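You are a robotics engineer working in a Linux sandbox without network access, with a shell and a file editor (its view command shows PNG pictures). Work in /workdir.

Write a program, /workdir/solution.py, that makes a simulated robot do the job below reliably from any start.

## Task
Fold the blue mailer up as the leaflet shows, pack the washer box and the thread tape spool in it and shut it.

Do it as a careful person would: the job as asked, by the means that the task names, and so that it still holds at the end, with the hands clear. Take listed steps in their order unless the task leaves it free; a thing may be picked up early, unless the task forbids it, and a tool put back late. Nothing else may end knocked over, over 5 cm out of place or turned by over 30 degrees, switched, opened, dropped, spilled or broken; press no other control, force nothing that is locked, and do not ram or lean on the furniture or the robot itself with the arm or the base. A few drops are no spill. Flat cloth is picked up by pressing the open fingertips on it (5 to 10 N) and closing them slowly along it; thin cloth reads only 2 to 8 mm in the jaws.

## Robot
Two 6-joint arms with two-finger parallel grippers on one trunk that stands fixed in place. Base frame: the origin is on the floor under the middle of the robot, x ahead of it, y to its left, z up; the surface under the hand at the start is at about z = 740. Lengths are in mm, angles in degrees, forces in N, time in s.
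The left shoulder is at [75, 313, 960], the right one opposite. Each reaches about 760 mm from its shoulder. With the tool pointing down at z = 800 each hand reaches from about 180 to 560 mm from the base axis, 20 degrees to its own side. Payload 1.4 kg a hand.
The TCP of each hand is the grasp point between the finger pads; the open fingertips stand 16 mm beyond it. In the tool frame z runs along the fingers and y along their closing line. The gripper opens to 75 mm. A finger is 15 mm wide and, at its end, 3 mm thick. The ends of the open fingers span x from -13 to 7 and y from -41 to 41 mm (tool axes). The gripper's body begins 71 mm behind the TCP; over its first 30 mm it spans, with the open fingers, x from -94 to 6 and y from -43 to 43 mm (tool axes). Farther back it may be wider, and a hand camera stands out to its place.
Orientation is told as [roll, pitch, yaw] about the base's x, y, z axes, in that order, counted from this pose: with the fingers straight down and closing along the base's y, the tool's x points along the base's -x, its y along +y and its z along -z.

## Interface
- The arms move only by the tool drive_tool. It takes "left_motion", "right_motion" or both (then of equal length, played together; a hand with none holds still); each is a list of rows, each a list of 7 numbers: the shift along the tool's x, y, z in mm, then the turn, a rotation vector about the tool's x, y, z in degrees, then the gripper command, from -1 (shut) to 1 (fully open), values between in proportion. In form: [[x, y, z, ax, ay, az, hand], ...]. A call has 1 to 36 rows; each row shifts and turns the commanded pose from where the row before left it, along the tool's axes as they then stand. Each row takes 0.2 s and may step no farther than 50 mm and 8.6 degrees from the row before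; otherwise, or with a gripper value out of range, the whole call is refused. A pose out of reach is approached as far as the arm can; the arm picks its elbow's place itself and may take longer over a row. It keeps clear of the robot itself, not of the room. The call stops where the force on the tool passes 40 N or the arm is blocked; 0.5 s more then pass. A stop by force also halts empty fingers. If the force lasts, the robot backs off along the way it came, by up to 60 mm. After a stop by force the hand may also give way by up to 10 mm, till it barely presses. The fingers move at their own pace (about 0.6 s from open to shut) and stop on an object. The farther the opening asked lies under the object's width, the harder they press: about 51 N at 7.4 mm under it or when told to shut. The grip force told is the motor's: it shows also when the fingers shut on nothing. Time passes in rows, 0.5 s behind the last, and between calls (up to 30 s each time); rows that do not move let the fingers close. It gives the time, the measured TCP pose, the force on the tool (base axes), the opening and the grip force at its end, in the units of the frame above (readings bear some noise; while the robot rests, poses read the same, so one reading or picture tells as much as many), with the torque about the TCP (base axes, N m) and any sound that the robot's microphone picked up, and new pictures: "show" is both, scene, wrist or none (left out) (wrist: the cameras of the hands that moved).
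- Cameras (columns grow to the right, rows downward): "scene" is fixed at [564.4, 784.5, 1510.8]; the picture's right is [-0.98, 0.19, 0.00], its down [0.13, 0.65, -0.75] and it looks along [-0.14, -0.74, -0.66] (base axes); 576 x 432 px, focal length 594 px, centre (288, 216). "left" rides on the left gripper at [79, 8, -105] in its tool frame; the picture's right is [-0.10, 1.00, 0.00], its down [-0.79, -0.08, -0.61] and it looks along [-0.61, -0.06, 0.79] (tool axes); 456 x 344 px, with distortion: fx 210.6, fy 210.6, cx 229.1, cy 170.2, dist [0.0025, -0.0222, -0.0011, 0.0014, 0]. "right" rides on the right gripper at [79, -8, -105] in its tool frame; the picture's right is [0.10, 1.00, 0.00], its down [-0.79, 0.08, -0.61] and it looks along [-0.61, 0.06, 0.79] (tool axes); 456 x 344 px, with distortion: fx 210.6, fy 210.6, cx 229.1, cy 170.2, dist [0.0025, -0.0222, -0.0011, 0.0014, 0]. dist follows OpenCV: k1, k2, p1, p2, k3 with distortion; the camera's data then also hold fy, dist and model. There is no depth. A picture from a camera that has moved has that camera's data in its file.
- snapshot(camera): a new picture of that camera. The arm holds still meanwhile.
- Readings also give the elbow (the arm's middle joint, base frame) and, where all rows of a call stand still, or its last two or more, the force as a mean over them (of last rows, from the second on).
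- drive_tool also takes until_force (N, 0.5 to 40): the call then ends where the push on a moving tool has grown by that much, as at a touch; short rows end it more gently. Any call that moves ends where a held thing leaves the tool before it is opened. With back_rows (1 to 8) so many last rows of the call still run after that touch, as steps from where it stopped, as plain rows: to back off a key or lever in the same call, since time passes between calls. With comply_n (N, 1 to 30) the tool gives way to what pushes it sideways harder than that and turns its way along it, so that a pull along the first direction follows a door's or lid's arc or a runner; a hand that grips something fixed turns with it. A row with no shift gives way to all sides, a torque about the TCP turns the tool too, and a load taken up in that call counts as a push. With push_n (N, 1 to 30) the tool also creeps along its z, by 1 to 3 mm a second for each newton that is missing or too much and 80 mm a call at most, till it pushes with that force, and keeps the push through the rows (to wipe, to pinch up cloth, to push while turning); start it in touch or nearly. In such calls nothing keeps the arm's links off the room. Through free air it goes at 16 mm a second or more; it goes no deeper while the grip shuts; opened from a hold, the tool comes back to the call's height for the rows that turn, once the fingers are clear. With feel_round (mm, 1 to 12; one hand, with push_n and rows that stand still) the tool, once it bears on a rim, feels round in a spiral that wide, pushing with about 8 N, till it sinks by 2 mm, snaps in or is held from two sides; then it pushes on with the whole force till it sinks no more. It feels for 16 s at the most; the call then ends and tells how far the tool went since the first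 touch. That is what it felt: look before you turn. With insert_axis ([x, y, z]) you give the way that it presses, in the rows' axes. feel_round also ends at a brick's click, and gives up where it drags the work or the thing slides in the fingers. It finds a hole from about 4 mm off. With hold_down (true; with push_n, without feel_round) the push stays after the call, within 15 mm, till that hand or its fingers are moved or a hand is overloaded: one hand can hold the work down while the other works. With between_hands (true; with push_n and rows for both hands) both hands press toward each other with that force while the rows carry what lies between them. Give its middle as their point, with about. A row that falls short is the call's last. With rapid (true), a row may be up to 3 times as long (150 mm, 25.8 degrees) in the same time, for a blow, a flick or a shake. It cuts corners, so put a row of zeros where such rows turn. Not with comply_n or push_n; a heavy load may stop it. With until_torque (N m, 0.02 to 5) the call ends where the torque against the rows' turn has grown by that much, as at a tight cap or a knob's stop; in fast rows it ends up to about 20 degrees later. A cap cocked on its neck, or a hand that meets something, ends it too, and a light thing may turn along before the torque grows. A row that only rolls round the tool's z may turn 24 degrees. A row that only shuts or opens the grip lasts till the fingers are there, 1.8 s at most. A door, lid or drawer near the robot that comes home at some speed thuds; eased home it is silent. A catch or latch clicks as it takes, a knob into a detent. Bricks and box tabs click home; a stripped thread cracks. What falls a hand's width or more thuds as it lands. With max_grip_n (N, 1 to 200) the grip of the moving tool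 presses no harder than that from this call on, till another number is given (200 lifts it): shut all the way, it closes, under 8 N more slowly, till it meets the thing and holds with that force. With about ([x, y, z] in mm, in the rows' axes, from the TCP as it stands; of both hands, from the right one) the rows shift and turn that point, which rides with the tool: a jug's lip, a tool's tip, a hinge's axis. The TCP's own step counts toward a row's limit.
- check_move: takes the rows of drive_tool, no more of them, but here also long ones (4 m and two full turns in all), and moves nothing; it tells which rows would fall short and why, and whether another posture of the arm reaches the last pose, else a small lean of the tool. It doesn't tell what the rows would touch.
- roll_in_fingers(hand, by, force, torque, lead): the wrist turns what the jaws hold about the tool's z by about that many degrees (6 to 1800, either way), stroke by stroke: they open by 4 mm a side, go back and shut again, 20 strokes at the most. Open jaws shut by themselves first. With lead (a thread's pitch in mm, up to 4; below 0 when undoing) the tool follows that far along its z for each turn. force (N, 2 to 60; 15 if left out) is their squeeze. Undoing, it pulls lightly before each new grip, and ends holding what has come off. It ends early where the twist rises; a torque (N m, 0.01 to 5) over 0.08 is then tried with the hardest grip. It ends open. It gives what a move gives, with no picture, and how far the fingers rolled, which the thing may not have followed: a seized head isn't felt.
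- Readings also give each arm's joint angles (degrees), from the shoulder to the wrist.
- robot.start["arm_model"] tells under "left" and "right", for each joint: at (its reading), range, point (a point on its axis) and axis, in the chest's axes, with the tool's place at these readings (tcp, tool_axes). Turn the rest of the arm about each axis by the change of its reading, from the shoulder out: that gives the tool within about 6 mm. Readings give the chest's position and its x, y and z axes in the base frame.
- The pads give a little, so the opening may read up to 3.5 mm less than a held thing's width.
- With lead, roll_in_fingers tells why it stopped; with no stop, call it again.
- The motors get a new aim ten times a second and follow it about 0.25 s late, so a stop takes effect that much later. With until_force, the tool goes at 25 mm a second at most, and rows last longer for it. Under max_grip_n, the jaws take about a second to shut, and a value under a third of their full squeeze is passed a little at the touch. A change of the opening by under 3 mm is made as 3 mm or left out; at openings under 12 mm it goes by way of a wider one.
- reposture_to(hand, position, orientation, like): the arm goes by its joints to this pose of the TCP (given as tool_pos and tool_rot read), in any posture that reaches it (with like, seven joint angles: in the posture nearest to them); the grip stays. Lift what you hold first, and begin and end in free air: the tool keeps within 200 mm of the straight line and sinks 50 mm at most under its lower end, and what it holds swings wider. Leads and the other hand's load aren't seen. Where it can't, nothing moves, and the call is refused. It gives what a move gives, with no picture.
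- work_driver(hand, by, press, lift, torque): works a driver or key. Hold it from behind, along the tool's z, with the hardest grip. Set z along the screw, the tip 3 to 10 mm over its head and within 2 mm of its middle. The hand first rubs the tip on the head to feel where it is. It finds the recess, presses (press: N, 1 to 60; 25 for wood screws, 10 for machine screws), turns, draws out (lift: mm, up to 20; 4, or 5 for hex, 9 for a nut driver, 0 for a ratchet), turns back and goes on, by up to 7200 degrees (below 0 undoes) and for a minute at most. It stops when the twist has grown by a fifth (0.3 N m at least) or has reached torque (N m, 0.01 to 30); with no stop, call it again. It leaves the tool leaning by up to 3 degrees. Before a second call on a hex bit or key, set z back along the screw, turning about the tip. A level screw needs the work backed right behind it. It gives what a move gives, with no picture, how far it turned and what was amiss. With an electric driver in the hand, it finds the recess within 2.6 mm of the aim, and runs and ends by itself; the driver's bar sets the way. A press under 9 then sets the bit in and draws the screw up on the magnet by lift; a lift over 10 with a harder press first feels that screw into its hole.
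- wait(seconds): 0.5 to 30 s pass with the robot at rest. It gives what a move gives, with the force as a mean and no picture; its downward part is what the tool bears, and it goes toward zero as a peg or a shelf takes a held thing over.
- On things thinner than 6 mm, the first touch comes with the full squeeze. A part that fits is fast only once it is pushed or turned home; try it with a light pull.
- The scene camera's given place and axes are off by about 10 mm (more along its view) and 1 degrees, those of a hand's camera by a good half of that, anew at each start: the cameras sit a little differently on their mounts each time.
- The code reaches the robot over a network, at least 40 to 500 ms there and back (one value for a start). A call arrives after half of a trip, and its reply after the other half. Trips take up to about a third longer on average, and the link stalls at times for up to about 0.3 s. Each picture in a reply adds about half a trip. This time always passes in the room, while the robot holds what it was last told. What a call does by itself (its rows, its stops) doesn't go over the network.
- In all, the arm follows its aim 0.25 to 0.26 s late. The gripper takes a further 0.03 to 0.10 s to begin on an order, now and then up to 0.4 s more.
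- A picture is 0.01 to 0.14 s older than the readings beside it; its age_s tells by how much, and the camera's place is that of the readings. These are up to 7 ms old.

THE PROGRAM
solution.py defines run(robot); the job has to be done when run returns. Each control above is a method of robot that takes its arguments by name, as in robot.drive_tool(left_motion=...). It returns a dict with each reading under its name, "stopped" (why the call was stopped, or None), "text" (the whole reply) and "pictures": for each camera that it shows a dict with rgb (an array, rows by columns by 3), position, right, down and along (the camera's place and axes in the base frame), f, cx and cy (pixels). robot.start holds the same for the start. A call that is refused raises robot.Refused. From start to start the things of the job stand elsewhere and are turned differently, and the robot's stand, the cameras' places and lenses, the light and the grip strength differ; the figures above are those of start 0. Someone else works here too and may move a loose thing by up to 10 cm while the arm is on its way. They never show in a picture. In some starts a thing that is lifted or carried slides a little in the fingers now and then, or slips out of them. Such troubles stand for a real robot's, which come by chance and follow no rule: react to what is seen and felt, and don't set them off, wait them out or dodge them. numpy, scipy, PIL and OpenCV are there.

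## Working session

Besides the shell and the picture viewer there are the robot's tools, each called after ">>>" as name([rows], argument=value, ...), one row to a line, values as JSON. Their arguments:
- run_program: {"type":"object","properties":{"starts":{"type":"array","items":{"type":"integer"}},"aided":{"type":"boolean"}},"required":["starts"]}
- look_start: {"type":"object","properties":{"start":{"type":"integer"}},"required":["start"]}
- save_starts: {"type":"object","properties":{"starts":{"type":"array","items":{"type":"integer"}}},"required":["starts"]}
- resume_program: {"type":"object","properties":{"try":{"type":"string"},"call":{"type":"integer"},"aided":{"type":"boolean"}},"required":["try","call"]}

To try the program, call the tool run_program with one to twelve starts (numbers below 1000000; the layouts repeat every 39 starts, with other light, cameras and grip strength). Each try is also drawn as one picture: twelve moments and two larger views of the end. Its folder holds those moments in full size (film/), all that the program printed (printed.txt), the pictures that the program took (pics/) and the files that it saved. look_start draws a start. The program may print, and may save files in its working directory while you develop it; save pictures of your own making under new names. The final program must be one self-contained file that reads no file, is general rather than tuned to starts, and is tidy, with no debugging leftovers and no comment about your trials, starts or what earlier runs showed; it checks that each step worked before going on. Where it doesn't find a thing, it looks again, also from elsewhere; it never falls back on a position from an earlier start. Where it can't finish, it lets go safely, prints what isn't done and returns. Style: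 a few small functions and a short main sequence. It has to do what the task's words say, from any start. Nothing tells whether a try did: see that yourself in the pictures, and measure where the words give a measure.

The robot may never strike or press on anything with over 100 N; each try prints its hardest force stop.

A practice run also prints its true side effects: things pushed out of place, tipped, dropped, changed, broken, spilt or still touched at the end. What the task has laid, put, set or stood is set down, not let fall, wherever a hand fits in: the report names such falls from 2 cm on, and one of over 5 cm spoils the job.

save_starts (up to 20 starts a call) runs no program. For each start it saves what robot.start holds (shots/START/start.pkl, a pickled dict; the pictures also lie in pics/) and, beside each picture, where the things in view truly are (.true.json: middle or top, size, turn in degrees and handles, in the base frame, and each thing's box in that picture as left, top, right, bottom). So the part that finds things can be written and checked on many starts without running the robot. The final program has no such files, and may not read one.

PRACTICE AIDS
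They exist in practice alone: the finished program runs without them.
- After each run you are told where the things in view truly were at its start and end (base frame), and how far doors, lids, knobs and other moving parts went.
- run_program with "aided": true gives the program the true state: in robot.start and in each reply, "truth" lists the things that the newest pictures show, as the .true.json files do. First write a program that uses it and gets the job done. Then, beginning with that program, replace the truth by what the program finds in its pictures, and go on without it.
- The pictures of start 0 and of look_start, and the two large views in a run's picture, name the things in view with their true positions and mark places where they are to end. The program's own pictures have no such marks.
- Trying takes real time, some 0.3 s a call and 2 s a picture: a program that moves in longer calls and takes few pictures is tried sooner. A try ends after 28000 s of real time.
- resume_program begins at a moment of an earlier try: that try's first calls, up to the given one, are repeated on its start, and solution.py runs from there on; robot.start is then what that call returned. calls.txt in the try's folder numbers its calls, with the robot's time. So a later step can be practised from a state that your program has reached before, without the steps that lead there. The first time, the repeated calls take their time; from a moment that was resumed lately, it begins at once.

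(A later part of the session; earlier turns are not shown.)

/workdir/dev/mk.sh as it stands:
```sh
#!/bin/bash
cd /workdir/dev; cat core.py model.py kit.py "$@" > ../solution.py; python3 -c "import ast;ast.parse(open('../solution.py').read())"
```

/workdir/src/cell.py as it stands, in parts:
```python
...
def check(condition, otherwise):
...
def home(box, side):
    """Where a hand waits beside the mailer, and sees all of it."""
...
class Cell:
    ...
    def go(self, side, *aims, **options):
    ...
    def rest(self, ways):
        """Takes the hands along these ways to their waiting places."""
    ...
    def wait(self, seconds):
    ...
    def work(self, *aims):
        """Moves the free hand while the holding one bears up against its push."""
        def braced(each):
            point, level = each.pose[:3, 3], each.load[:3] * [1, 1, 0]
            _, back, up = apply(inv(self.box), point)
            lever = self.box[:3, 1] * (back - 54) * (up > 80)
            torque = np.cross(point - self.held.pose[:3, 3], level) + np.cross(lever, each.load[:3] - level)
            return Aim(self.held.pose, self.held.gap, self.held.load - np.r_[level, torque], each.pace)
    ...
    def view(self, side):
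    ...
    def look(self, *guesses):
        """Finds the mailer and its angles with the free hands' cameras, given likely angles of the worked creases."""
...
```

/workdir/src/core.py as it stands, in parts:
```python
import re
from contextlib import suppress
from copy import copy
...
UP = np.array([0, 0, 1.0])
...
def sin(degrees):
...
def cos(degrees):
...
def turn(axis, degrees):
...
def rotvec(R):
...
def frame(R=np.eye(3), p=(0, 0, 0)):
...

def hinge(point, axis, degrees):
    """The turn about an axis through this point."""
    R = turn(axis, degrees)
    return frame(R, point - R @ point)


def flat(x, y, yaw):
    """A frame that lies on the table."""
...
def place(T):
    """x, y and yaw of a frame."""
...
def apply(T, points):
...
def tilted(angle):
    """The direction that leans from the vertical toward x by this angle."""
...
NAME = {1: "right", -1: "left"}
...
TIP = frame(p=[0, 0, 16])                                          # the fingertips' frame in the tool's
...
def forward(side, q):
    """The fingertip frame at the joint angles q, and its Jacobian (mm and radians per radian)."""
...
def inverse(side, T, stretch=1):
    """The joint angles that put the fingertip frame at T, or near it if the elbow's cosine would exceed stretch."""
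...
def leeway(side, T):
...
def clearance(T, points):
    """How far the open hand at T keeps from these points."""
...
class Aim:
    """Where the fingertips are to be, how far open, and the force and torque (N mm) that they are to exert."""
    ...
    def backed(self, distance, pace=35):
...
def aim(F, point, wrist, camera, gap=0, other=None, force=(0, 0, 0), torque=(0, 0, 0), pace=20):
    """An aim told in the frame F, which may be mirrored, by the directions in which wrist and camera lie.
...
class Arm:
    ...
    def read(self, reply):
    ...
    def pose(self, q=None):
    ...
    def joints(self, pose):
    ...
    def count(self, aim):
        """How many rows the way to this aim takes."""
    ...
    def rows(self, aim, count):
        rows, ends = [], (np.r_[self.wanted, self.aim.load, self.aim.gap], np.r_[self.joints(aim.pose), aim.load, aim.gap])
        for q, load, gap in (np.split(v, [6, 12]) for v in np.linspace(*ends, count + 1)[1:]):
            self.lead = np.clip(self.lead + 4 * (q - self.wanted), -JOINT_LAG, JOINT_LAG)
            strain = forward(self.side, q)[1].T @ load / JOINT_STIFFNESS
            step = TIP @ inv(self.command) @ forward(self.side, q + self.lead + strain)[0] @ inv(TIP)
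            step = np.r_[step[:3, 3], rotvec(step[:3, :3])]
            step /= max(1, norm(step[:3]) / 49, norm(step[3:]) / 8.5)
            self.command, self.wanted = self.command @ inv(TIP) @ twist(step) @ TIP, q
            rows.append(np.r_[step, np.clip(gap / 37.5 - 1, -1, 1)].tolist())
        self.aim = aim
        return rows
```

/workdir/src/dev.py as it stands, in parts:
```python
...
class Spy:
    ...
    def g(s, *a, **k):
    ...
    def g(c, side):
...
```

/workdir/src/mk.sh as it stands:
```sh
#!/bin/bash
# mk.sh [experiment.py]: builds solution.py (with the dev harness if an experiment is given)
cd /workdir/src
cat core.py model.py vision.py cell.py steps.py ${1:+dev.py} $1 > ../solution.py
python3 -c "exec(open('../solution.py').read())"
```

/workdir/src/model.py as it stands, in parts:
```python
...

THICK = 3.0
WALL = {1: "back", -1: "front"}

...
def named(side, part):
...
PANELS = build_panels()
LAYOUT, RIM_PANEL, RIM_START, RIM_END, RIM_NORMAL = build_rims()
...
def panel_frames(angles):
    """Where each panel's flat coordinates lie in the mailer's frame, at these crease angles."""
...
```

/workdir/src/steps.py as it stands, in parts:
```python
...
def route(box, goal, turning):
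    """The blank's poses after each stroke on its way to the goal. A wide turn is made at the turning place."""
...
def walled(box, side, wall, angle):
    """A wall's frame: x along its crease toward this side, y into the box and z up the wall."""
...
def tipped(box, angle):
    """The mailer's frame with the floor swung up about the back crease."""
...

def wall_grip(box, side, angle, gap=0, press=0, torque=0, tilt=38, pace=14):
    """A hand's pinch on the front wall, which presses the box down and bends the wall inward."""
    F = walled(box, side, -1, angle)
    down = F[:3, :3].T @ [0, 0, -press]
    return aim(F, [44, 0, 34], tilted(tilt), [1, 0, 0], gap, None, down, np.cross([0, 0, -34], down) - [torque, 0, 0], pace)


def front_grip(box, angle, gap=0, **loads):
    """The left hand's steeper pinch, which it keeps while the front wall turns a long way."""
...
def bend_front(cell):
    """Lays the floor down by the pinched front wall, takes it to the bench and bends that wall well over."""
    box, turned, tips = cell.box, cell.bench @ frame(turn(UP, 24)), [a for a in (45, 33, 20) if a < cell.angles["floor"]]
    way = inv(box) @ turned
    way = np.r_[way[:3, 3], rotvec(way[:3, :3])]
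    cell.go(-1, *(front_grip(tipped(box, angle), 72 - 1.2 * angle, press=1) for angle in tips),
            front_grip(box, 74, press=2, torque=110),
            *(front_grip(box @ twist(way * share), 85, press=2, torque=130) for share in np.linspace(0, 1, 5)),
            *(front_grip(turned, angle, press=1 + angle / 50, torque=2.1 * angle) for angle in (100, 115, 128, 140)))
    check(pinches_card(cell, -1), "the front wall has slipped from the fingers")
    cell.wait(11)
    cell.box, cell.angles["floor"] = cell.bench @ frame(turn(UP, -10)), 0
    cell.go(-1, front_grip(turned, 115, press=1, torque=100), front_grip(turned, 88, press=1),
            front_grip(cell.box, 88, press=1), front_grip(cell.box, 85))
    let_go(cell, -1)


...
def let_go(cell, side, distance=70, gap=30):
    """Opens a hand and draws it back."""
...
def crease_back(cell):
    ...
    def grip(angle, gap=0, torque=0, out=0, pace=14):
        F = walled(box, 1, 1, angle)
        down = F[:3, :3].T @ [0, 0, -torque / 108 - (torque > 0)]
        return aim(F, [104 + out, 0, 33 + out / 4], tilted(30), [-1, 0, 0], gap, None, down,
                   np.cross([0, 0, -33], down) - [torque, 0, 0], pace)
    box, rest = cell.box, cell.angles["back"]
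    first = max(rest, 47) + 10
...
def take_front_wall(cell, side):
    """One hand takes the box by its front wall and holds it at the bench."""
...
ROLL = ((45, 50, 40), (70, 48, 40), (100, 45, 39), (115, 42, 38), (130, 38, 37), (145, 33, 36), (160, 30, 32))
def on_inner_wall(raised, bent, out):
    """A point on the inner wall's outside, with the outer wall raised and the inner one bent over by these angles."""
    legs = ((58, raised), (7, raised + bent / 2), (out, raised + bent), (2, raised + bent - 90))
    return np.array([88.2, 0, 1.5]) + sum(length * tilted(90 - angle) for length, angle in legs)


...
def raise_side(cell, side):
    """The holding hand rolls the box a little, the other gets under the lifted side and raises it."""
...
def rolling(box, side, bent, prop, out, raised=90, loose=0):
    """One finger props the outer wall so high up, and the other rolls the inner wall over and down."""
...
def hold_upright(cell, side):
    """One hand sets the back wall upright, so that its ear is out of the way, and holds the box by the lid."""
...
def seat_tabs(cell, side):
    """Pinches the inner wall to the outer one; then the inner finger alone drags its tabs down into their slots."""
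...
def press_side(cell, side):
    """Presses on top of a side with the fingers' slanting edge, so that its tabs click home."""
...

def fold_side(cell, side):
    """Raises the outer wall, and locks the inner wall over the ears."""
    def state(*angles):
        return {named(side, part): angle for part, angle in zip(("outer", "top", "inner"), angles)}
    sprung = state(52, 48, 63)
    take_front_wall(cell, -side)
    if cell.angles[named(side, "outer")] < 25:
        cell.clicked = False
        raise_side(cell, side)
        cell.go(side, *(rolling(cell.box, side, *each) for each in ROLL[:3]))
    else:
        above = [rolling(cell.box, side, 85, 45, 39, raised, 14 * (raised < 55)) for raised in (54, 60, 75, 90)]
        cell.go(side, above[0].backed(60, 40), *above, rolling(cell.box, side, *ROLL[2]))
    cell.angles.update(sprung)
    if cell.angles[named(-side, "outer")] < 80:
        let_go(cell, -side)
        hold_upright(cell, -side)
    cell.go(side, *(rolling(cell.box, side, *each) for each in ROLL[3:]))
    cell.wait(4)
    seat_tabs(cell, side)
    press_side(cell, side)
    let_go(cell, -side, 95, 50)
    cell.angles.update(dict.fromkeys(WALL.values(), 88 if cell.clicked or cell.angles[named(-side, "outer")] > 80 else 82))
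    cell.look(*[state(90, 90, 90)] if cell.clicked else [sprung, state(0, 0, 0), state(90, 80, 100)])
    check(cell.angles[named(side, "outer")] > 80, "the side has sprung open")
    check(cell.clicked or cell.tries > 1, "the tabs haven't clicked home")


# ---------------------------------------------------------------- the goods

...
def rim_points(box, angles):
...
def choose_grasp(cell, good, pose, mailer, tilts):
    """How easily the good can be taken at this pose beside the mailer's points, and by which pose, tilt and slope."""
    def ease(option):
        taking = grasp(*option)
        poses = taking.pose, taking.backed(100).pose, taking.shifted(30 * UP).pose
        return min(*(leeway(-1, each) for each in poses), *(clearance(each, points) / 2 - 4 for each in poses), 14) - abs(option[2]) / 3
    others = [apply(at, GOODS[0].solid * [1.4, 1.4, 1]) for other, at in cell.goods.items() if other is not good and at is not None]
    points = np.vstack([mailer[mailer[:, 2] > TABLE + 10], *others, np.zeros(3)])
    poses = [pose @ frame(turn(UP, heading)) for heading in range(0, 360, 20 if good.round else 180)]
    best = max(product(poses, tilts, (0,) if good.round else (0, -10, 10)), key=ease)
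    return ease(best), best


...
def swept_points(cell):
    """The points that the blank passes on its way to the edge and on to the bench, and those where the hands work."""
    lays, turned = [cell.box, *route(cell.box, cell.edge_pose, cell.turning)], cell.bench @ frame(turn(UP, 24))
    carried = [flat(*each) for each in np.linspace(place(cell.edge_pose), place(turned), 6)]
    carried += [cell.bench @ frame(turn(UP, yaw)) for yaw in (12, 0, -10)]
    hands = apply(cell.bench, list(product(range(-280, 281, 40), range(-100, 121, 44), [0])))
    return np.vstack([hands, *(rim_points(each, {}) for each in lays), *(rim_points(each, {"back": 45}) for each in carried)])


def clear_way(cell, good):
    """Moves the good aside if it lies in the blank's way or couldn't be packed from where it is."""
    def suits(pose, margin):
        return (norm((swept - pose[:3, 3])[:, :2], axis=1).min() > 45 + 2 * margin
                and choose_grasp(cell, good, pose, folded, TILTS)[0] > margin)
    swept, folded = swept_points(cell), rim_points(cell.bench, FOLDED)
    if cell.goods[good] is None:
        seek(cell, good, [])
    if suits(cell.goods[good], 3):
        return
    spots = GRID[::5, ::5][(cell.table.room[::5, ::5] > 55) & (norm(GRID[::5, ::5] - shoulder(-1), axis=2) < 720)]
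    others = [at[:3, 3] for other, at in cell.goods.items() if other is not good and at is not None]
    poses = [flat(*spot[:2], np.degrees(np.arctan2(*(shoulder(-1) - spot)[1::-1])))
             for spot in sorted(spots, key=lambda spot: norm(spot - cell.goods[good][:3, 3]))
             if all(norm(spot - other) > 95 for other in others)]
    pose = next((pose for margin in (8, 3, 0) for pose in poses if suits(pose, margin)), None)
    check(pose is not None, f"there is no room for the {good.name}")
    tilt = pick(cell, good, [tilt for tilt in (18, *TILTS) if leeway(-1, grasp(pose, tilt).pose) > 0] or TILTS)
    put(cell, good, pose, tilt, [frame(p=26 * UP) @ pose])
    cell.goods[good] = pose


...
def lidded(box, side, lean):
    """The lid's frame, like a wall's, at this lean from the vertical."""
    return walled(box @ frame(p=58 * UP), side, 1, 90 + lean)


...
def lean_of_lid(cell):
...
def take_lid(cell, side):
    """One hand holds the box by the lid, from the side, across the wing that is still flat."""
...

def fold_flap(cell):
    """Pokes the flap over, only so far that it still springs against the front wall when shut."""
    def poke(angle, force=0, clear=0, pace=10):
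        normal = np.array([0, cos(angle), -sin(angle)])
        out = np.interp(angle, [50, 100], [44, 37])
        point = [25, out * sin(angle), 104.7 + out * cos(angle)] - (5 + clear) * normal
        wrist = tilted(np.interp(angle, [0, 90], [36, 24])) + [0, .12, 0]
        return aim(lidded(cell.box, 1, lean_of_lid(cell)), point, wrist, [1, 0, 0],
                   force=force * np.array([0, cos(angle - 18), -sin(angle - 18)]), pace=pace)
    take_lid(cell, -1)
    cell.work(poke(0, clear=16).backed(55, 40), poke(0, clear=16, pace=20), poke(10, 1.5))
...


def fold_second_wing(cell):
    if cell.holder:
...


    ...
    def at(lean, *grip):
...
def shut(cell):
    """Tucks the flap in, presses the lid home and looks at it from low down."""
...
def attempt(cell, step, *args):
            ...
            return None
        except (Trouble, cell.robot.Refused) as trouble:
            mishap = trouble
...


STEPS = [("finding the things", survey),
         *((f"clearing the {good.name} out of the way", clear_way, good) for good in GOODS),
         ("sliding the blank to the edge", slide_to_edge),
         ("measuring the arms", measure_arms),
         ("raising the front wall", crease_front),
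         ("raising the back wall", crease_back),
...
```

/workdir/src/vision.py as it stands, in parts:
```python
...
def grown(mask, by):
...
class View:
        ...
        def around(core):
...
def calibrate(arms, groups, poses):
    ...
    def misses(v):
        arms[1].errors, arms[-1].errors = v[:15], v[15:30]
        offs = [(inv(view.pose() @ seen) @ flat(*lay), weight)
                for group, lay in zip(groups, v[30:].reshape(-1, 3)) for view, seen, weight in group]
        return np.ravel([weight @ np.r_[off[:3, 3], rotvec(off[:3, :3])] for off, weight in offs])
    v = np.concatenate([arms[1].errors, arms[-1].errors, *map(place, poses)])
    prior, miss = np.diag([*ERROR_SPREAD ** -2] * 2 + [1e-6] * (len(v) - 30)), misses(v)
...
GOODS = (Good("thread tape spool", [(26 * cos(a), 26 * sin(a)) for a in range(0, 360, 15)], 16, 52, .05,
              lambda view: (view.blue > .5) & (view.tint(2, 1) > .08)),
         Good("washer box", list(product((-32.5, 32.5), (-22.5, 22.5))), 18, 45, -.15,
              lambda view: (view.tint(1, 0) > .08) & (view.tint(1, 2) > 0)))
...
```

```bash
cd /workdir/src; awk 'length > 120 {print FILENAME":"FNR": "$0}' core.py model.py vision.py cell.py steps.py; python3 -m pyflakes --version 2>&1 | head -1; ./mk.sh; python3 - <<'E'
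import ast, collections, re
src = open('/workdir/solution.py').read(); t = ast.parse(src)
words = collections.Counter(re.findall(r'[A-Za-z_]\w*', src))
for n in ast.walk(t):
    if isinstance(n, (ast.FunctionDef, ast.ClassDef)) and words[n.name] < 2: print('unused', n.name)
    if isinstance(n, ast.Name) and isinstance(n.ctx, ast.Store) and words[n.id] < 2: print('unused var', n.id, n.lineno)
    if isinstance(n, ast.FunctionDef):
        seg = ast.get_source_segment(src, n); w = collections.Counter(re.findall(r'[A-Za-z_]\w*', seg))
        for a in n.args.args:
            if w[a.arg] < 2 and a.arg != 'self': print('unused arg', n.name, a.arg)
        for m in ast.walk(n):
            if isinstance(m, ast.Name) and isinstance(m.ctx, ast.Store) and w[m.id] < 2 and m.id != '_': print('unused local', n.name, m.id)
        if n.end_lineno - n.lineno > 20: print('long', n.name, n.end_lineno - n.lineno)
print(len(src.splitlines()), len(src))
E
```

```text
core.py:233:         rows, ends = [], (np.r_[self.wanted, self.aim.load, self.aim.gap], np.r_[self.joints(aim.pose), aim.load, aim.gap])
vision.py:167:     return (view.known * seen * painted).sum() / ((view.known * np.maximum(seen, painted) * grown(painted, 10)).sum() + 20)
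vision.py:193:     v, information = align([scene], [20, 20, 10, 2.5, 2.5, 4], [1.2, 1.2, 1.5, .6, .6, .5], (8, 8, 8, 8, 4, 4, 2, 2, 1, 1))
vision.py:330:         _, _, stats, middles = cv2.connectedComponentsWithStats(np.uint8(grown(good.shows(view) * view.known * ~mailer, 2)))
steps.py:67: PRESS_POINTS = [(0, -60), (0, 20), (0, 100), (0, 210)] + [(s * x, y) for s in NAME for x, y in ((150, 0), (60, 165), (60, -50))]
steps.py:91:     return min((middle + x * along + y * table.inward for x in range(-200, 41, 40) for y in range(0, 101, 20)), key=cost)
steps.py:196:     return aim(F, [44, 0, 34], tilted(tilt), [1, 0, 0], gap, None, down, np.cross([0, 0, -34], down) - [torque, 0, 0], pace)
steps.py:239:     box, turned, tips = cell.box, cell.bench @ frame(turn(UP, 24)), [a for a in (45, 33, 20) if a < cell.angles["floor"]]
steps.py:363:         return wall_grip(frame(p=8 * share * UP) @ box @ hinge([-side * 88.2, 0, 0], [0, -side, 0], 15 * share), -side, 88)
steps.py:438:     cell.angles.update(dict.fromkeys(WALL.values(), 88 if cell.clicked or cell.angles[named(-side, "outer")] > 80 else 82))
steps.py:451:     return np.einsum("nij,nj->ni", (box @ panel_frames(angles))[RIM_PANEL, :3], np.c_[RIM_START, np.ones(len(RIM_START))])
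steps.py:456:     return aim(pose @ hinge([0, 0, 9], [1, 0, 0], slope), [-tilt / 14, 0, 2 + 6 * sin(tilt)], tilted(tilt), [1, 0, 0], gap,
steps.py:465:         return min(*(leeway(-1, each) for each in poses), *(clearance(each, points) / 2 - 4 for each in poses), 14) - abs(option[2]) / 3
steps.py:466:     others = [apply(at, GOODS[0].solid * [1.4, 1.4, 1]) for other, at in cell.goods.items() if other is not good and at is not None]
steps.py:551:     return np.vstack([hands, *(rim_points(each, {}) for each in lays), *(rim_points(each, {"back": 45}) for each in carried)])
steps.py:632:     around, pressed = (aim(F, [44, 0, 22], tilted(45), [1, 0, 0], gap, force=-press * F[2, :3]) for gap, press in ((40, 0), (0, 5)))
steps.py:811:          *((f"folding in the {named(side, WALL[wall])} ear", fold_ear, side, wall) for side in (1, -1) for wall in (-1, 1)),
python3.13: No module named pyflakes
long build_panels 26
long fold_side 25
long fold_flap 24
unused run
1628 79207
```

```bash
cd /workdir/src && python3 - <<'E'
def sub(f, a, b, n=1):
    s = open(f).read(); assert s.count(a) == n, (f, a, s.count(a)); open(f, 'w').write(s.replace(a, b))

sub('core.py', 'import re\n', '''"""Folds a flat mailer up, packs a washer box and a thread tape spool in it, and shuts it.

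The hands' cameras find the mailer and the angles of its creases by painting a model of it over their pictures.
Card springs back, so each crease is bent well past square and kept there a while, with one hand holding the box.
STEPS, at the end, lists the job; a step that a look or the grip shows to have failed is tried again.
Lengths are in mm, angles in degrees, forces in N.
"""
import re
''')
sub('core.py', '''        rows, ends = [], (np.r_[self.wanted, self.aim.load, self.aim.gap], np.r_[self.joints(aim.pose), aim.load, aim.gap])
        for q, load, gap in (np.split(v, [6, 12]) for v in np.linspace(*ends, count + 1)[1:]):
''', '''        """So many rows that lead the joints, the load and the gap evenly to this aim."""
        start, end = np.r_[self.wanted, self.aim.load, self.aim.gap], np.r_[self.joints(aim.pose), aim.load, aim.gap]
        rows = []
        for q, load, gap in (np.split(v, [6, 12]) for v in np.linspace(start, end, count + 1)[1:]):
''')
sub('vision.py', '''    return (view.known * seen * painted).sum() / ((view.known * np.maximum(seen, painted) * grown(painted, 10)).sum() + 20)
''', '''    both, either = seen * painted, np.maximum(seen, painted) * grown(painted, 10)
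    return (view.known * both).sum() / ((view.known * either).sum() + 20)
''')
sub('vision.py', '''[1.2, 1.2, 1.5, .6, .6, .5], (8, 8, 8, 8, 4, 4, 2, 2, 1, 1))''', '''[1.2, 1.2, 1.5, .6, .6, .5],
                           (8, 8, 8, 8, 4, 4, 2, 2, 1, 1))''')
sub('vision.py', '''        _, _, stats, middles = cv2.connectedComponentsWithStats(np.uint8(grown(good.shows(view) * view.known * ~mailer, 2)))
''', '''        coloured = grown(good.shows(view) * view.known * ~mailer, 2)
        _, _, stats, middles = cv2.connectedComponentsWithStats(np.uint8(coloured))
''')
f = 'steps.py'
sub(f, '''PRESS_POINTS = [(0, -60), (0, 20), (0, 100), (0, 210)] + [(s * x, y) for s in NAME for x, y in ((150, 0), (60, 165), (60, -50))]
''', '''PRESS_POINTS = ((0, -60), (0, 20), (0, 100), (0, 210), (150, 0), (60, 165), (60, -50),
                (-150, 0), (-60, 165), (-60, -50))
''')
sub(f, '''    return min((middle + x * along + y * table.inward for x in range(-200, 41, 40) for y in range(0, 101, 20)), key=cost)
''', '''    places = [middle + x * along + y * table.inward for x in range(-200, 41, 40) for y in range(0, 101, 20)]
    return min(places, key=cost)
''')
sub(f, '''def wall_grip(box, side, angle, gap=0, press=0, torque=0, tilt=38, pace=14):
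    """A hand's pinch on the front wall, which presses the box down and bends the wall inward."""
    F = walled(box, side, -1, angle)
    down = F[:3, :3].T @ [0, 0, -press]
    return aim(F, [44, 0, 34], tilted(tilt), [1, 0, 0], gap, None, down, np.cross([0, 0, -34], down) - [torque, 0, 0], pace)
''', '''def wall_load(F, height, press, torque):
    """The force and the torque of a pinch so high up a wall that presses the crease down and bends the wall inward."""
    down = F[:3, :3].T @ [0, 0, -press]
    return down, np.cross([0, 0, -height], down) - [torque, 0, 0]


def wall_grip(box, side, angle, gap=0, press=0, torque=0, tilt=38, pace=14):
    """A hand's pinch on the front wall."""
    F = walled(box, side, -1, angle)
    return aim(F, [44, 0, 34], tilted(tilt), [1, 0, 0], gap, None, *wall_load(F, 34, press, torque), pace)
''')
sub(f, '''        down = F[:3, :3].T @ [0, 0, -torque / 108 - (torque > 0)]
        return aim(F, [104 + out, 0, 33 + out / 4], tilted(30), [-1, 0, 0], gap, None, down,
                   np.cross([0, 0, -33], down) - [torque, 0, 0], pace)
''', '''        load = wall_load(F, 33, torque / 108 + (torque > 0), torque)
        return aim(F, [104 + out, 0, 33 + out / 4], tilted(30), [-1, 0, 0], gap, None, *load, pace)
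''')
sub(f, '''    box, turned, tips = cell.box, cell.bench @ frame(turn(UP, 24)), [a for a in (45, 33, 20) if a < cell.angles["floor"]]
    way = inv(box) @ turned
    way = np.r_[way[:3, 3], rotvec(way[:3, :3])]
    cell.go(-1, *(front_grip(tipped(box, angle), 72 - 1.2 * angle, press=1) for angle in tips),
''', '''    box, turned = cell.box, yawed(cell.bench, 24)
    way, lower = untwist(inv(box) @ turned), [angle for angle in (45, 33, 20) if angle < cell.angles["floor"]]
    cell.go(-1, *(front_grip(tipped(box, angle), 72 - 1.2 * angle, press=1) for angle in lower),
''')
sub('core.py', '''def hinge(point, axis, degrees):''', '''def untwist(T):
    return np.r_[T[:3, 3], rotvec(T[:3, :3])]


def yawed(T, degrees):
    return T @ frame(turn(UP, degrees))


def hinge(point, axis, degrees):''')
sub('core.py', '''            step = TIP @ inv(self.command) @ forward(self.side, q + self.lead + strain)[0] @ inv(TIP)
            step = np.r_[step[:3, 3], rotvec(step[:3, :3])]
''', '''            step = untwist(TIP @ inv(self.command) @ forward(self.side, q + self.lead + strain)[0] @ inv(TIP))
''')
sub('vision.py', '''        offs = [(inv(view.pose() @ seen) @ flat(*lay), weight)
                for group, lay in zip(groups, v[30:].reshape(-1, 3)) for view, seen, weight in group]
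        return np.ravel([weight @ np.r_[off[:3, 3], rotvec(off[:3, :3])] for off, weight in offs])
''', '''        return np.ravel([weight @ untwist(inv(view.pose() @ seen) @ flat(*lay))
                         for group, lay in zip(groups, v[30:].reshape(-1, 3)) for view, seen, weight in group])
''')
sub(f, 'cell.bench @ frame(turn(UP, -10)), 0', 'yawed(cell.bench, -10), 0')
sub(f, 'pose @ frame(turn(UP, heading)) for', 'yawed(pose, heading) for')
sub(f, '''    lays, turned = [cell.box, *route(cell.box, cell.edge_pose, cell.turning)], cell.bench @ frame(turn(UP, 24))
    carried = [flat(*each) for each in np.linspace(place(cell.edge_pose), place(turned), 6)]
    carried += [cell.bench @ frame(turn(UP, yaw)) for yaw in (12, 0, -10)]
''', '''    lays = [cell.box, *route(cell.box, cell.edge_pose, cell.turning)]
    carried = [flat(*each) for each in np.linspace(place(cell.edge_pose), place(yawed(cell.bench, 24)), 6)]
    carried += [yawed(cell.bench, yaw) for yaw in (12, 0, -10)]
''')
sub(f, '''    return np.vstack([hands, *(rim_points(each, {}) for each in lays), *(rim_points(each, {"back": 45}) for each in carried)])
''', '''    rims = [rim_points(each, {}) for each in lays] + [rim_points(each, {"back": 45}) for each in carried]
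    return np.vstack([hands, *rims])
''')
sub(f, '''        return wall_grip(frame(p=8 * share * UP) @ box @ hinge([-side * 88.2, 0, 0], [0, -side, 0], 15 * share), -side, 88)
''', '''        roll = hinge([-side * HALF_WIDTH, 0, 0], [0, -side, 0], 15 * share)
        return wall_grip(frame(p=8 * share * UP) @ box @ roll, -side, 88)
''')
s = open(f).read()
a, b = s.index('def fold_side(cell, side):'), s.index('# ---------------------------------------------------------------- the goods')
s = s[:a] + '''def side_angles(side, *angles):
    return {named(side, part): angle for part, angle in zip(("outer", "top", "inner"), angles)}


def stands(cell, side):
    return cell.angles[named(side, "outer")] > 80


def begin_roll(cell, side):
    """Brings the outer wall upright and the inner wall half over, from flat or from where they have sprung to."""
    if cell.angles[named(side, "outer")] < 25:
        cell.clicked = False
        raise_side(cell, side)
        cell.go(side, *(rolling(cell.box, side, *each) for each in ROLL[:3]))
    else:
        above = [rolling(cell.box, side, 85, 45, 39, raised, 14 * (raised < 55)) for raised in (54, 60, 75, 90)]
        cell.go(side, above[0].backed(60, 40), *above, rolling(cell.box, side, *ROLL[2]))


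def fold_side(cell, side):
    """Raises the outer wall, and locks the inner wall over the ears."""
    sprung, locked = side_angles(side, 52, 48, 63), side_angles(side, 90, 90, 90)
    take_front_wall(cell, -side)
    begin_roll(cell, side)
    cell.angles.update(sprung)
    if not stands(cell, -side):
        let_go(cell, -side)
        hold_upright(cell, -side)
    cell.go(side, *(rolling(cell.box, side, *each) for each in ROLL[3:]))
    cell.wait(4)
    seat_tabs(cell, side)
    press_side(cell, side)
    let_go(cell, -side, 95, 50)
    cell.angles["front"] = cell.angles["back"] = 88 if cell.clicked or stands(cell, -side) else 82
    cell.look(*[locked] if cell.clicked else [sprung, side_angles(side, 0, 0, 0), side_angles(side, 90, 80, 100)])
    check(stands(cell, side), "the side has sprung open")
    check(cell.clicked or cell.tries > 1, "the tabs haven't clicked home")


''' + s[b:]
open(f, 'w').write(s)
sub(f, '''    return np.einsum("nij,nj->ni", (box @ panel_frames(angles))[RIM_PANEL, :3], np.c_[RIM_START, np.ones(len(RIM_START))])
''', '''    frames = (box @ panel_frames(angles))[RIM_PANEL]
    return np.einsum("nij,nj->ni", frames[:, :3, :3], RIM_START) + frames[:, :3, 3]


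def other_goods(cell, good):
    """The poses of the other goods that are known to lie on the table."""
    return [pose for other, pose in cell.goods.items() if other is not good and pose is not None]
''')
sub(f, '''    return aim(pose @ hinge([0, 0, 9], [1, 0, 0], slope), [-tilt / 14, 0, 2 + 6 * sin(tilt)], tilted(tilt), [1, 0, 0], gap,
               force=[0, 0, -force], pace=pace)
''', '''    return aim(pose @ hinge([0, 0, 9], [1, 0, 0], slope), [-tilt / 14, 0, 2 + 6 * sin(tilt)], tilted(tilt),
               [1, 0, 0], gap, force=[0, 0, -force], pace=pace)
''')
sub(f, '''        return min(*(leeway(-1, each) for each in poses), *(clearance(each, points) / 2 - 4 for each in poses), 14) - abs(option[2]) / 3
    others = [apply(at, GOODS[0].solid * [1.4, 1.4, 1]) for other, at in cell.goods.items() if other is not good and at is not None]
''', '''        return min(min(leeway(-1, each), clearance(each, points) / 2 - 4, 14) for each in poses) - abs(option[2]) / 3
    others = [apply(other, GOODS[0].solid * [1.4, 1.4, 1]) for other in other_goods(cell, good)]
''')
sub(f, '''    others = [at[:3, 3] for other, at in cell.goods.items() if other is not good and at is not None]
''', '')
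sub(f, '''             if all(norm(spot - other) > 95 for other in others)]''', '''             if all(norm(spot - other[:3, 3]) > 95 for other in other_goods(cell, good))]''')
sub(f, '''    around, pressed = (aim(F, [44, 0, 22], tilted(45), [1, 0, 0], gap, force=-press * F[2, :3]) for gap, press in ((40, 0), (0, 5)))
''', '''    around = aim(F, [44, 0, 22], tilted(45), [1, 0, 0], 40)
    pressed = Aim(around.pose, 0, np.r_[-5 * UP, 0, 0, 0], around.pace)
''')
sub(f, '''         *((f"folding in the {named(side, WALL[wall])} ear", fold_ear, side, wall) for side in (1, -1) for wall in (-1, 1)),
''', '''         *((f"folding in the {named(side, WALL[wall])} ear", fold_ear, side, wall)
           for side, wall in product((1, -1), (-1, 1))),
''')
s = open(f).read()
a, b = s.index('def fold_flap(cell):'), s.index('def fold_second_wing(cell):')
s = s[:a] + '''def poke_flap(cell, angle, force=0, clear=0, pace=10):
    """The right hand's closed fingertips behind the flap, which is bent by this angle."""
    normal, out = np.array([0, cos(angle), -sin(angle)]), np.interp(angle, [50, 100], [44, 37])
    point = [25, out * sin(angle), LID_DEPTH + out * cos(angle)] - (5 + clear) * normal
    wrist = tilted(np.interp(angle, [0, 90], [36, 24])) + [0, .12, 0]
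    return aim(lidded(cell.box, 1, lean_of_lid(cell)), point, wrist, [1, 0, 0],
               force=force * np.array([0, cos(angle - 18), -sin(angle - 18)]), pace=pace)


def push_flap_over(cell):
    """Pushes the flap on in small steps, the harder the more the fingertips lag."""
    reached, force = 10, 3
    for _ in range(14):
        goal = min(reached + 15, 104)
        cell.work(poke_flap(cell, goal, force))
        _, ahead, up = apply(inv(lidded(cell.box, 1, lean_of_lid(cell))), cell.arms[1].pose()[:3, 3])
        reached = np.degrees(np.arctan2(ahead, up - LID_DEPTH)) + 7
        force = np.clip(force + (goal - reached) / 8, 3, 10)
        if reached > 100:
            return


def fold_flap(cell):
    """Pokes the flap over, only so far that it still springs against the front wall when shut."""
    take_lid(cell, -1)
    before = poke_flap(cell, 0, clear=16, pace=20)
    cell.work(before.backed(55, 40), before, poke_flap(cell, 10, 1.5))
    push_flap_over(cell)
    cell.wait(4)
    after = poke_flap(cell, 55, clear=8)
    cell.work(poke_flap(cell, 80, 2), after, after.backed(50))
    cell.rest({1: []})
    cell.look({"flap": 62})
    check(cell.angles["flap"] > 45, "the flap doesn't stay bent")


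''' + s[b:]
s = s.replace('88.2', 'HALF_WIDTH').replace('53.9', 'HALF_DEPTH').replace('104.7', 'LID_DEPTH')
open(f, 'w').write(s)
sub('model.py', 'THICK = 3.0\n', '''THICK, HALF_WIDTH, HALF_DEPTH, HEIGHT, LID_DEPTH = 3.0, 88.2, 53.9, 58.0, 104.7
''')
sub(f, 'LID_CREASE = np.array([0, HALF_DEPTH, 59.5])', 'LID_CREASE = np.array([0, HALF_DEPTH, HEIGHT + THICK / 2])')
sub(f, 'box @ frame(p=58 * UP)', 'box @ frame(p=HEIGHT * UP)')
sub(f, 'legs = ((58, raised)', 'legs = ((HEIGHT, raised)')
sub('cell.py', '(back - 54)', '(back - HALF_DEPTH)')
sub(f, '''        except (Trouble, cell.robot.Refused) as trouble:''', '''        except Exception as trouble:''')
E
awk 'length > 120 {print FILENAME":"FNR": "$0}' core.py model.py vision.py cell.py steps.py; ./mk.sh; wc -l ../solution.py; cat dry.py | head -70; cat t9.py
```

```text
1680 ../solution.py
exec(open('tv.py').read())
# dry run of a step on a stub cell: prints joints/leeway of each aim
class Stub(Cell):
    def __init__(s,y,angles={},verbose=False):
        s.arms=mkarms(); s.bench=s.box=flat(400,y,-90+y/10); s.angles={**dict.fromkeys(PANELS,0),**angles}; s.holder=s.held=s.grip=None; s.clicked=True; s.tries=0; s.out=[]; s.goods={}
        for h,a in s.arms.items(): a.aim=home(s.box,h); a.q=a.wanted=inverse(h,a.aim.pose); a.opening=2.5; a.lead=np.zeros(6)
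    def move(s,ways,**k):
        for h,w in ways.items():
            for a in w: s.out.append((caller(),h,a)); s.arms[h].aim=a; s.arms[h].q=inverse(h,a.pose)
    def wait(s,t): pass
    def look(s,*g):
        if g: s.angles.update(g[0])
    def show(s,below=8):
        for c,h,a in s.out:
            l=leeway(h,a.pose)
            if l<below: print('  ',c,NAME[h][0],apply(inv(s.bench),a.pose[:3,3]).round(),inverse(h,a.pose).round(),'%.0f'%l)
        s.out=[]
def check(*a): pass
def handpts(gap):
    D=[0,2,8,16,26,36,46,56,72,87]; TH=[3,3.4,4.5,5.9,7.6,11.6,15.8,20,24,27]; XM=[-4,-6,-12,-20.6,-28.8,-37,-45.6,-54,-68,-72]
    P={'tip':[],'fing':[]}
    for d in np.arange(0,88,4.):
        for x in np.linspace(np.interp(d,D,XM),6,6):
            for y in (0,np.interp(d,D,TH)*np.interp(x,[np.interp(d,D,XM),6],[.5,1])):
                for s in(-1,1): P['tip' if d<25 else 'fing'].append([x,s*(gap/2+y),-d])
    P['palm']=np.mgrid[-94:7:10,-43:44:8.6,-117:-86:10].reshape(3,-1).T
    a=np.arange(0,360,30); P['cyl']=[[-44+32*cos(t),32*sin(t),-d] for t in a for d in range(117,200,12)]
    P['cam']=np.r_[np.mgrid[60:101:10,-22:23:11,-146:-109:12].reshape(3,-1).T,np.linspace([-10,0,-150],[80,0,-135],10)]
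    return {k:np.array(v,float) for k,v in P.items()}
def armpts(side,q,gap):
    T=forward(side,q)[0]; H={k:apply(T,v) for k,v in handpts(gap).items()}
    J5=apply(T,[-44,0,-182.3]); R=turn([0,0,side],q[0])@turn([0,1,0],q[1]+q[2]-90+q[3]); a=np.arange(0,360,30)
    H['hous']=np.array([J5+R@[32*cos(t),32*sin(t),d] for t in a for d in range(0,91,15)]+[J5+R@[-74+36*cos(t),w,36*sin(t)] for t in a for w in (-36,0,36)])
    return H
def pdist(X,poly):
    poly=np.array(poly,float); a=poly; b=np.roll(poly,-1,0); p=X[:,None,:2]
    t=np.clip(((p-a)*(b-a)).sum(-1)/(((b-a)**2).sum(-1)+1e-9),0,1); d=np.linalg.norm(p-a-t[...,None]*(b-a),axis=-1).min(1)
    ins=(((a[:,1]>p[...,1])!=(b[:,1]>p[...,1]))&(p[...,0]<(b[:,0]-a[:,0])*(p[...,1]-a[:,1])/(b[:,1]-a[:,1]+1e-12)+a[:,0])).sum(1)%2==1
    return np.hypot(np.where(ins,0,d),np.maximum(abs(X[:,2]-1.5)-1.5,0))
def sweep(c,angles,skip=(),near=12,tip=2,lee=8,n=3,pair=True):
    """clearances along the recorded ways, with the box at the bench"""
    from scipy.spatial import cKDTree
    fr=dict(zip(PANELS,c.bench@panel_frames(angles))); last=dict(getattr(c,'from_',{h:home(c.bench,h) for h in NAME}))
    clip=lambda h,a:np.clip(inverse(h,a.pose),*(JOINT_RANGE+[1,-1]).T)
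    for who,h,a in c.out:
        out={}
        for s in np.linspace(0,1,n+1)[1:]:
            H=armpts(h,clip(h,last[h])*(1-s)+s*clip(h,a),last[h].gap*(1-s)+s*a.gap)
            for k,X in H.items():
                for nme,F in fr.items():
                    if any(w in nme for w in skip) and k in('tip','fing'): continue
                    d=pdist(apply(inv(F),X),PANELS[nme][3]).min()
                    if d<(tip if k=='tip' else near if k!='fing' else near/2): out[k+':'+sh(nme)]=min(d,out.get(k+':'+sh(nme),99))
                if k!='tip' and X[:,2].min()-TABLE<near: out[k+':table']=min(X[:,2].min()-TABLE,out.get(k+':table',99))
            if pair:
                d=cKDTree(np.vstack(list(armpts(-h,clip(-h,last[-h]),last[-h].gap).values()))).query(np.vstack(list(H.values())))[0].min()
                if d<60: out['OTHER']=min(d,out.get('OTHER',99))
        last[h]=a; l=leeway(h,a.pose)
        if out or l<lee: print('  ',who,NAME[h][0],apply(inv(c.bench),a.pose[:3,3]).round(),('%s lee %.0f'%(inverse(h,a.pose).round(),l)) if l<lee else '',' '.join('%s=%.0f'%kv for kv in out.items()))
    c.out=[]; c.from_=last
exec(open('dry.py').read())
E4={named(s,w+' ear'):88 for s in NAME for w in ('front','back')}
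for y in (0,-76):
    print('=====',y)
    c=Stub(y,dict(front=82,back=42)); c.box=c.bench@frame(turn(UP,-10)); crease_back(c); c.show(7)
    for side in (1,-1):
      for wall in (1,-1):
        c=Stub(y,dict(front=86,back=74)); fold_ear(c,side,wall); c.show(7)
    for side in (-1,1):
        A=dict(front=86,back=74,**E4); c=Stub(y,A); fold_side(c,side); c.show(7)
        A.update({named(side,k):v for k,v in zip(('outer','top','inner'),(52,48,63))}); c=Stub(y,A); c.holder=-side; c.held=c.arms[-side].aim; fold_side(c,side); c.out=c.out[:6]; print('sprung'); sweep(c,A,near=12,tip=4,lee=7,skip=['outer'])
    c=Stub(y,dict(FOLDED)); fold_first_wing(c); fold_flap(c); fold_second_wing(c); c.angles['flap']=62
    tighten_wedge=lambda *c:0; shut(c); c.show(7)
```

```bash
cd /workdir/src && cat > t36.py <<'E'
import numpy as np, sys
def load(d):
    G = {}; exec(''.join(open(d + '/' + f + '.py').read() for f in 'core model vision cell steps'.split()), G); return G
def record(G, old):
    exec('''
class A(Arm):
    def __init__(s, side): s.side, s.name, s.errors, s.lead, s.opening = side, NAME[side], np.zeros(15), np.zeros(6), 2.5
class Stub(Cell):
    def __init__(s, angles={}):
        s.arms = {h: A(h) for h in NAME}; s.bench = flat(400, -20, -92); s.box = flat(390, 90, -117); s.angles = {**dict.fromkeys(PANELS, 0), **angles}
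        s.holder = s.held = s.grip = None; s.clicked = True; s.tries = 0; s.out = []; s.goods = {}
        for h, a in s.arms.items(): a.aim = home(s.box, h); a.q = a.wanted = inverse(h, a.aim.pose)
    def move(s, ways, **k):
        for h, w in ways.items():
            for a in w: s.out.append(np.r_[h, a.pose.ravel(), a.gap, a.load, a.pace, len(w)]); s.arms[h].aim = a; s.arms[h].q = inverse(h, a.pose)
    def wait(s, t): s.out.append(np.full(26, t))
    def look(s, *g):
        if g: s.angles.update(g[0])
def check(*a): pass
def slide_to_edge(c): pass
def tighten_wedge(*a): pass
''', G)
    S, out = G['Stub'], {}
    def do(name, angles, *fs):
        c = S(angles)
        if name != 'front': c.box = c.bench
        for f, *a in fs: G[f](c, *a)
        out[name] = np.array(c.out)
    do('front', {}, *([('swing_floor',)] if old else []), ('crease_front',))
    do('back', dict(front=82, back=42), ('crease_back',))
    do('ear', dict(front=82, back=79), ('fold_ear', 1, -1), ('fold_ear', -1, 1))
    do('side', dict(front=82, back=79), ('fold_side', -1), ('fold_side', 1))
    do('side2', {'front': 82, 'back': 79, 'left outer': 52}, ('fold_side', -1))
    do('flap', G['FOLDED'], ('fold_flap',), ('let_go', -1), ('take_flap', 1), ('shut',))
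    c = S(G['FOLDED']); c.goods = {G['GOODS'][0]: G['flat'](500, 200, 10), G['GOODS'][1]: G['flat'](560, 260, 40)}
    rim = G['rim_points'](c.bench, c.angles); out['rim'] = rim
    out['grasp'] = np.array([np.r_[e, b[0].ravel(), b[1:]] for g in G['GOODS'] for e, b in [G['choose_grasp'](c, g, c.goods[g], rim, (32, 42))]])
    c.edge_pose, c.turning = G['flat'](300, 100, -130), np.array([400, 50, 740.]); out['swept'] = G['swept_points'](c)
    out['press'] = np.array(G['PRESS_POINTS']); out['frames'] = G['panel_frames'](G['FOLDED']); out['layout'] = G['LAYOUT']; out['rs'] = G['RIM_START']
    return out
a, b = record(load('../tmp/bak72'), True), record(load('.'), False)
for k in a: print(k, a[k].shape, b[k].shape, abs(a[k] - b[k].astype(float)).max() if a[k].shape == b[k].shape else None)
E
python3 t36.py
```

```text
front (52, 26) (52, 26) 0.0
back (17, 26) (17, 26) 0.0
ear (49, 26) (49, 26) 0.0
side (154, 26) (154, 26) 0.0
side2 (69, 26) (69, 26) 0.0
flap (65, 26) (65, 26) 0.3017118709023521
rim (650, 3) (650, 3) 5.684341886080802e-14
grasp (2, 19) (2, 19) 0.0
swept (8540, 3) (8540, 3) 1.1368683772161603e-13
press (10, 2) (10, 2) 0.0
frames (17, 4, 4) (17, 4, 4) 0.0
layout (1200, 1200) (1200, 1200) 0.0
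rs (650, 3) (650, 3) 0.0
```

```bash
cd /workdir/src && cat >> t36.py <<'E'
d = abs(a['flap'] - b['flap']); print(np.argwhere(d > 1e-6)[:20].tolist())
E
python3 t36.py | tail -1; sed -n '/^def take_flap/,/^def fold_wing/p' steps.py
```

```text
[[10, 21], [10, 22], [12, 21], [12, 22], [14, 21], [14, 22], [16, 21], [16, 22], [18, 21], [18, 22], [20, 21], [20, 22], [22, 21], [22, 22], [27, 21], [27, 22]]
def take_flap(cell, side):
    """One hand holds the box by the folded flap."""
    F = flapped(cell.box, side, lean_of_lid(cell), cell.angles["flap"])
    around = aim(F, [44, 0, 22], tilted(45), [1, 0, 0], 40)
    pressed = Aim(around.pose, 0, np.r_[-5 * UP, 0, 0, 0], around.pace)
    cell.go(side, around.backed(70, 40), around, around.opened(0), pressed, pressed)
    check(pinches_card(cell, side), "the flap wasn't caught")
    cell.hold(side)
    cell.look()


def fold_wing(cell, side):
```

```bash
cd /workdir/src && cat x1.py && ./mk.sh x1.py
```

```text
NAMES='survey clearS clearW slide measure front back earRF earRB earLF earLB sideL sideR packS packW wingR flap wingL shut'.split()
STEPS=[(n,*s[1:]) for n,s in zip(NAMES,STEPS)]+[('end',None)]
PEEK=()
def run(robot): dev_run(robot,STEPS,'end')
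```

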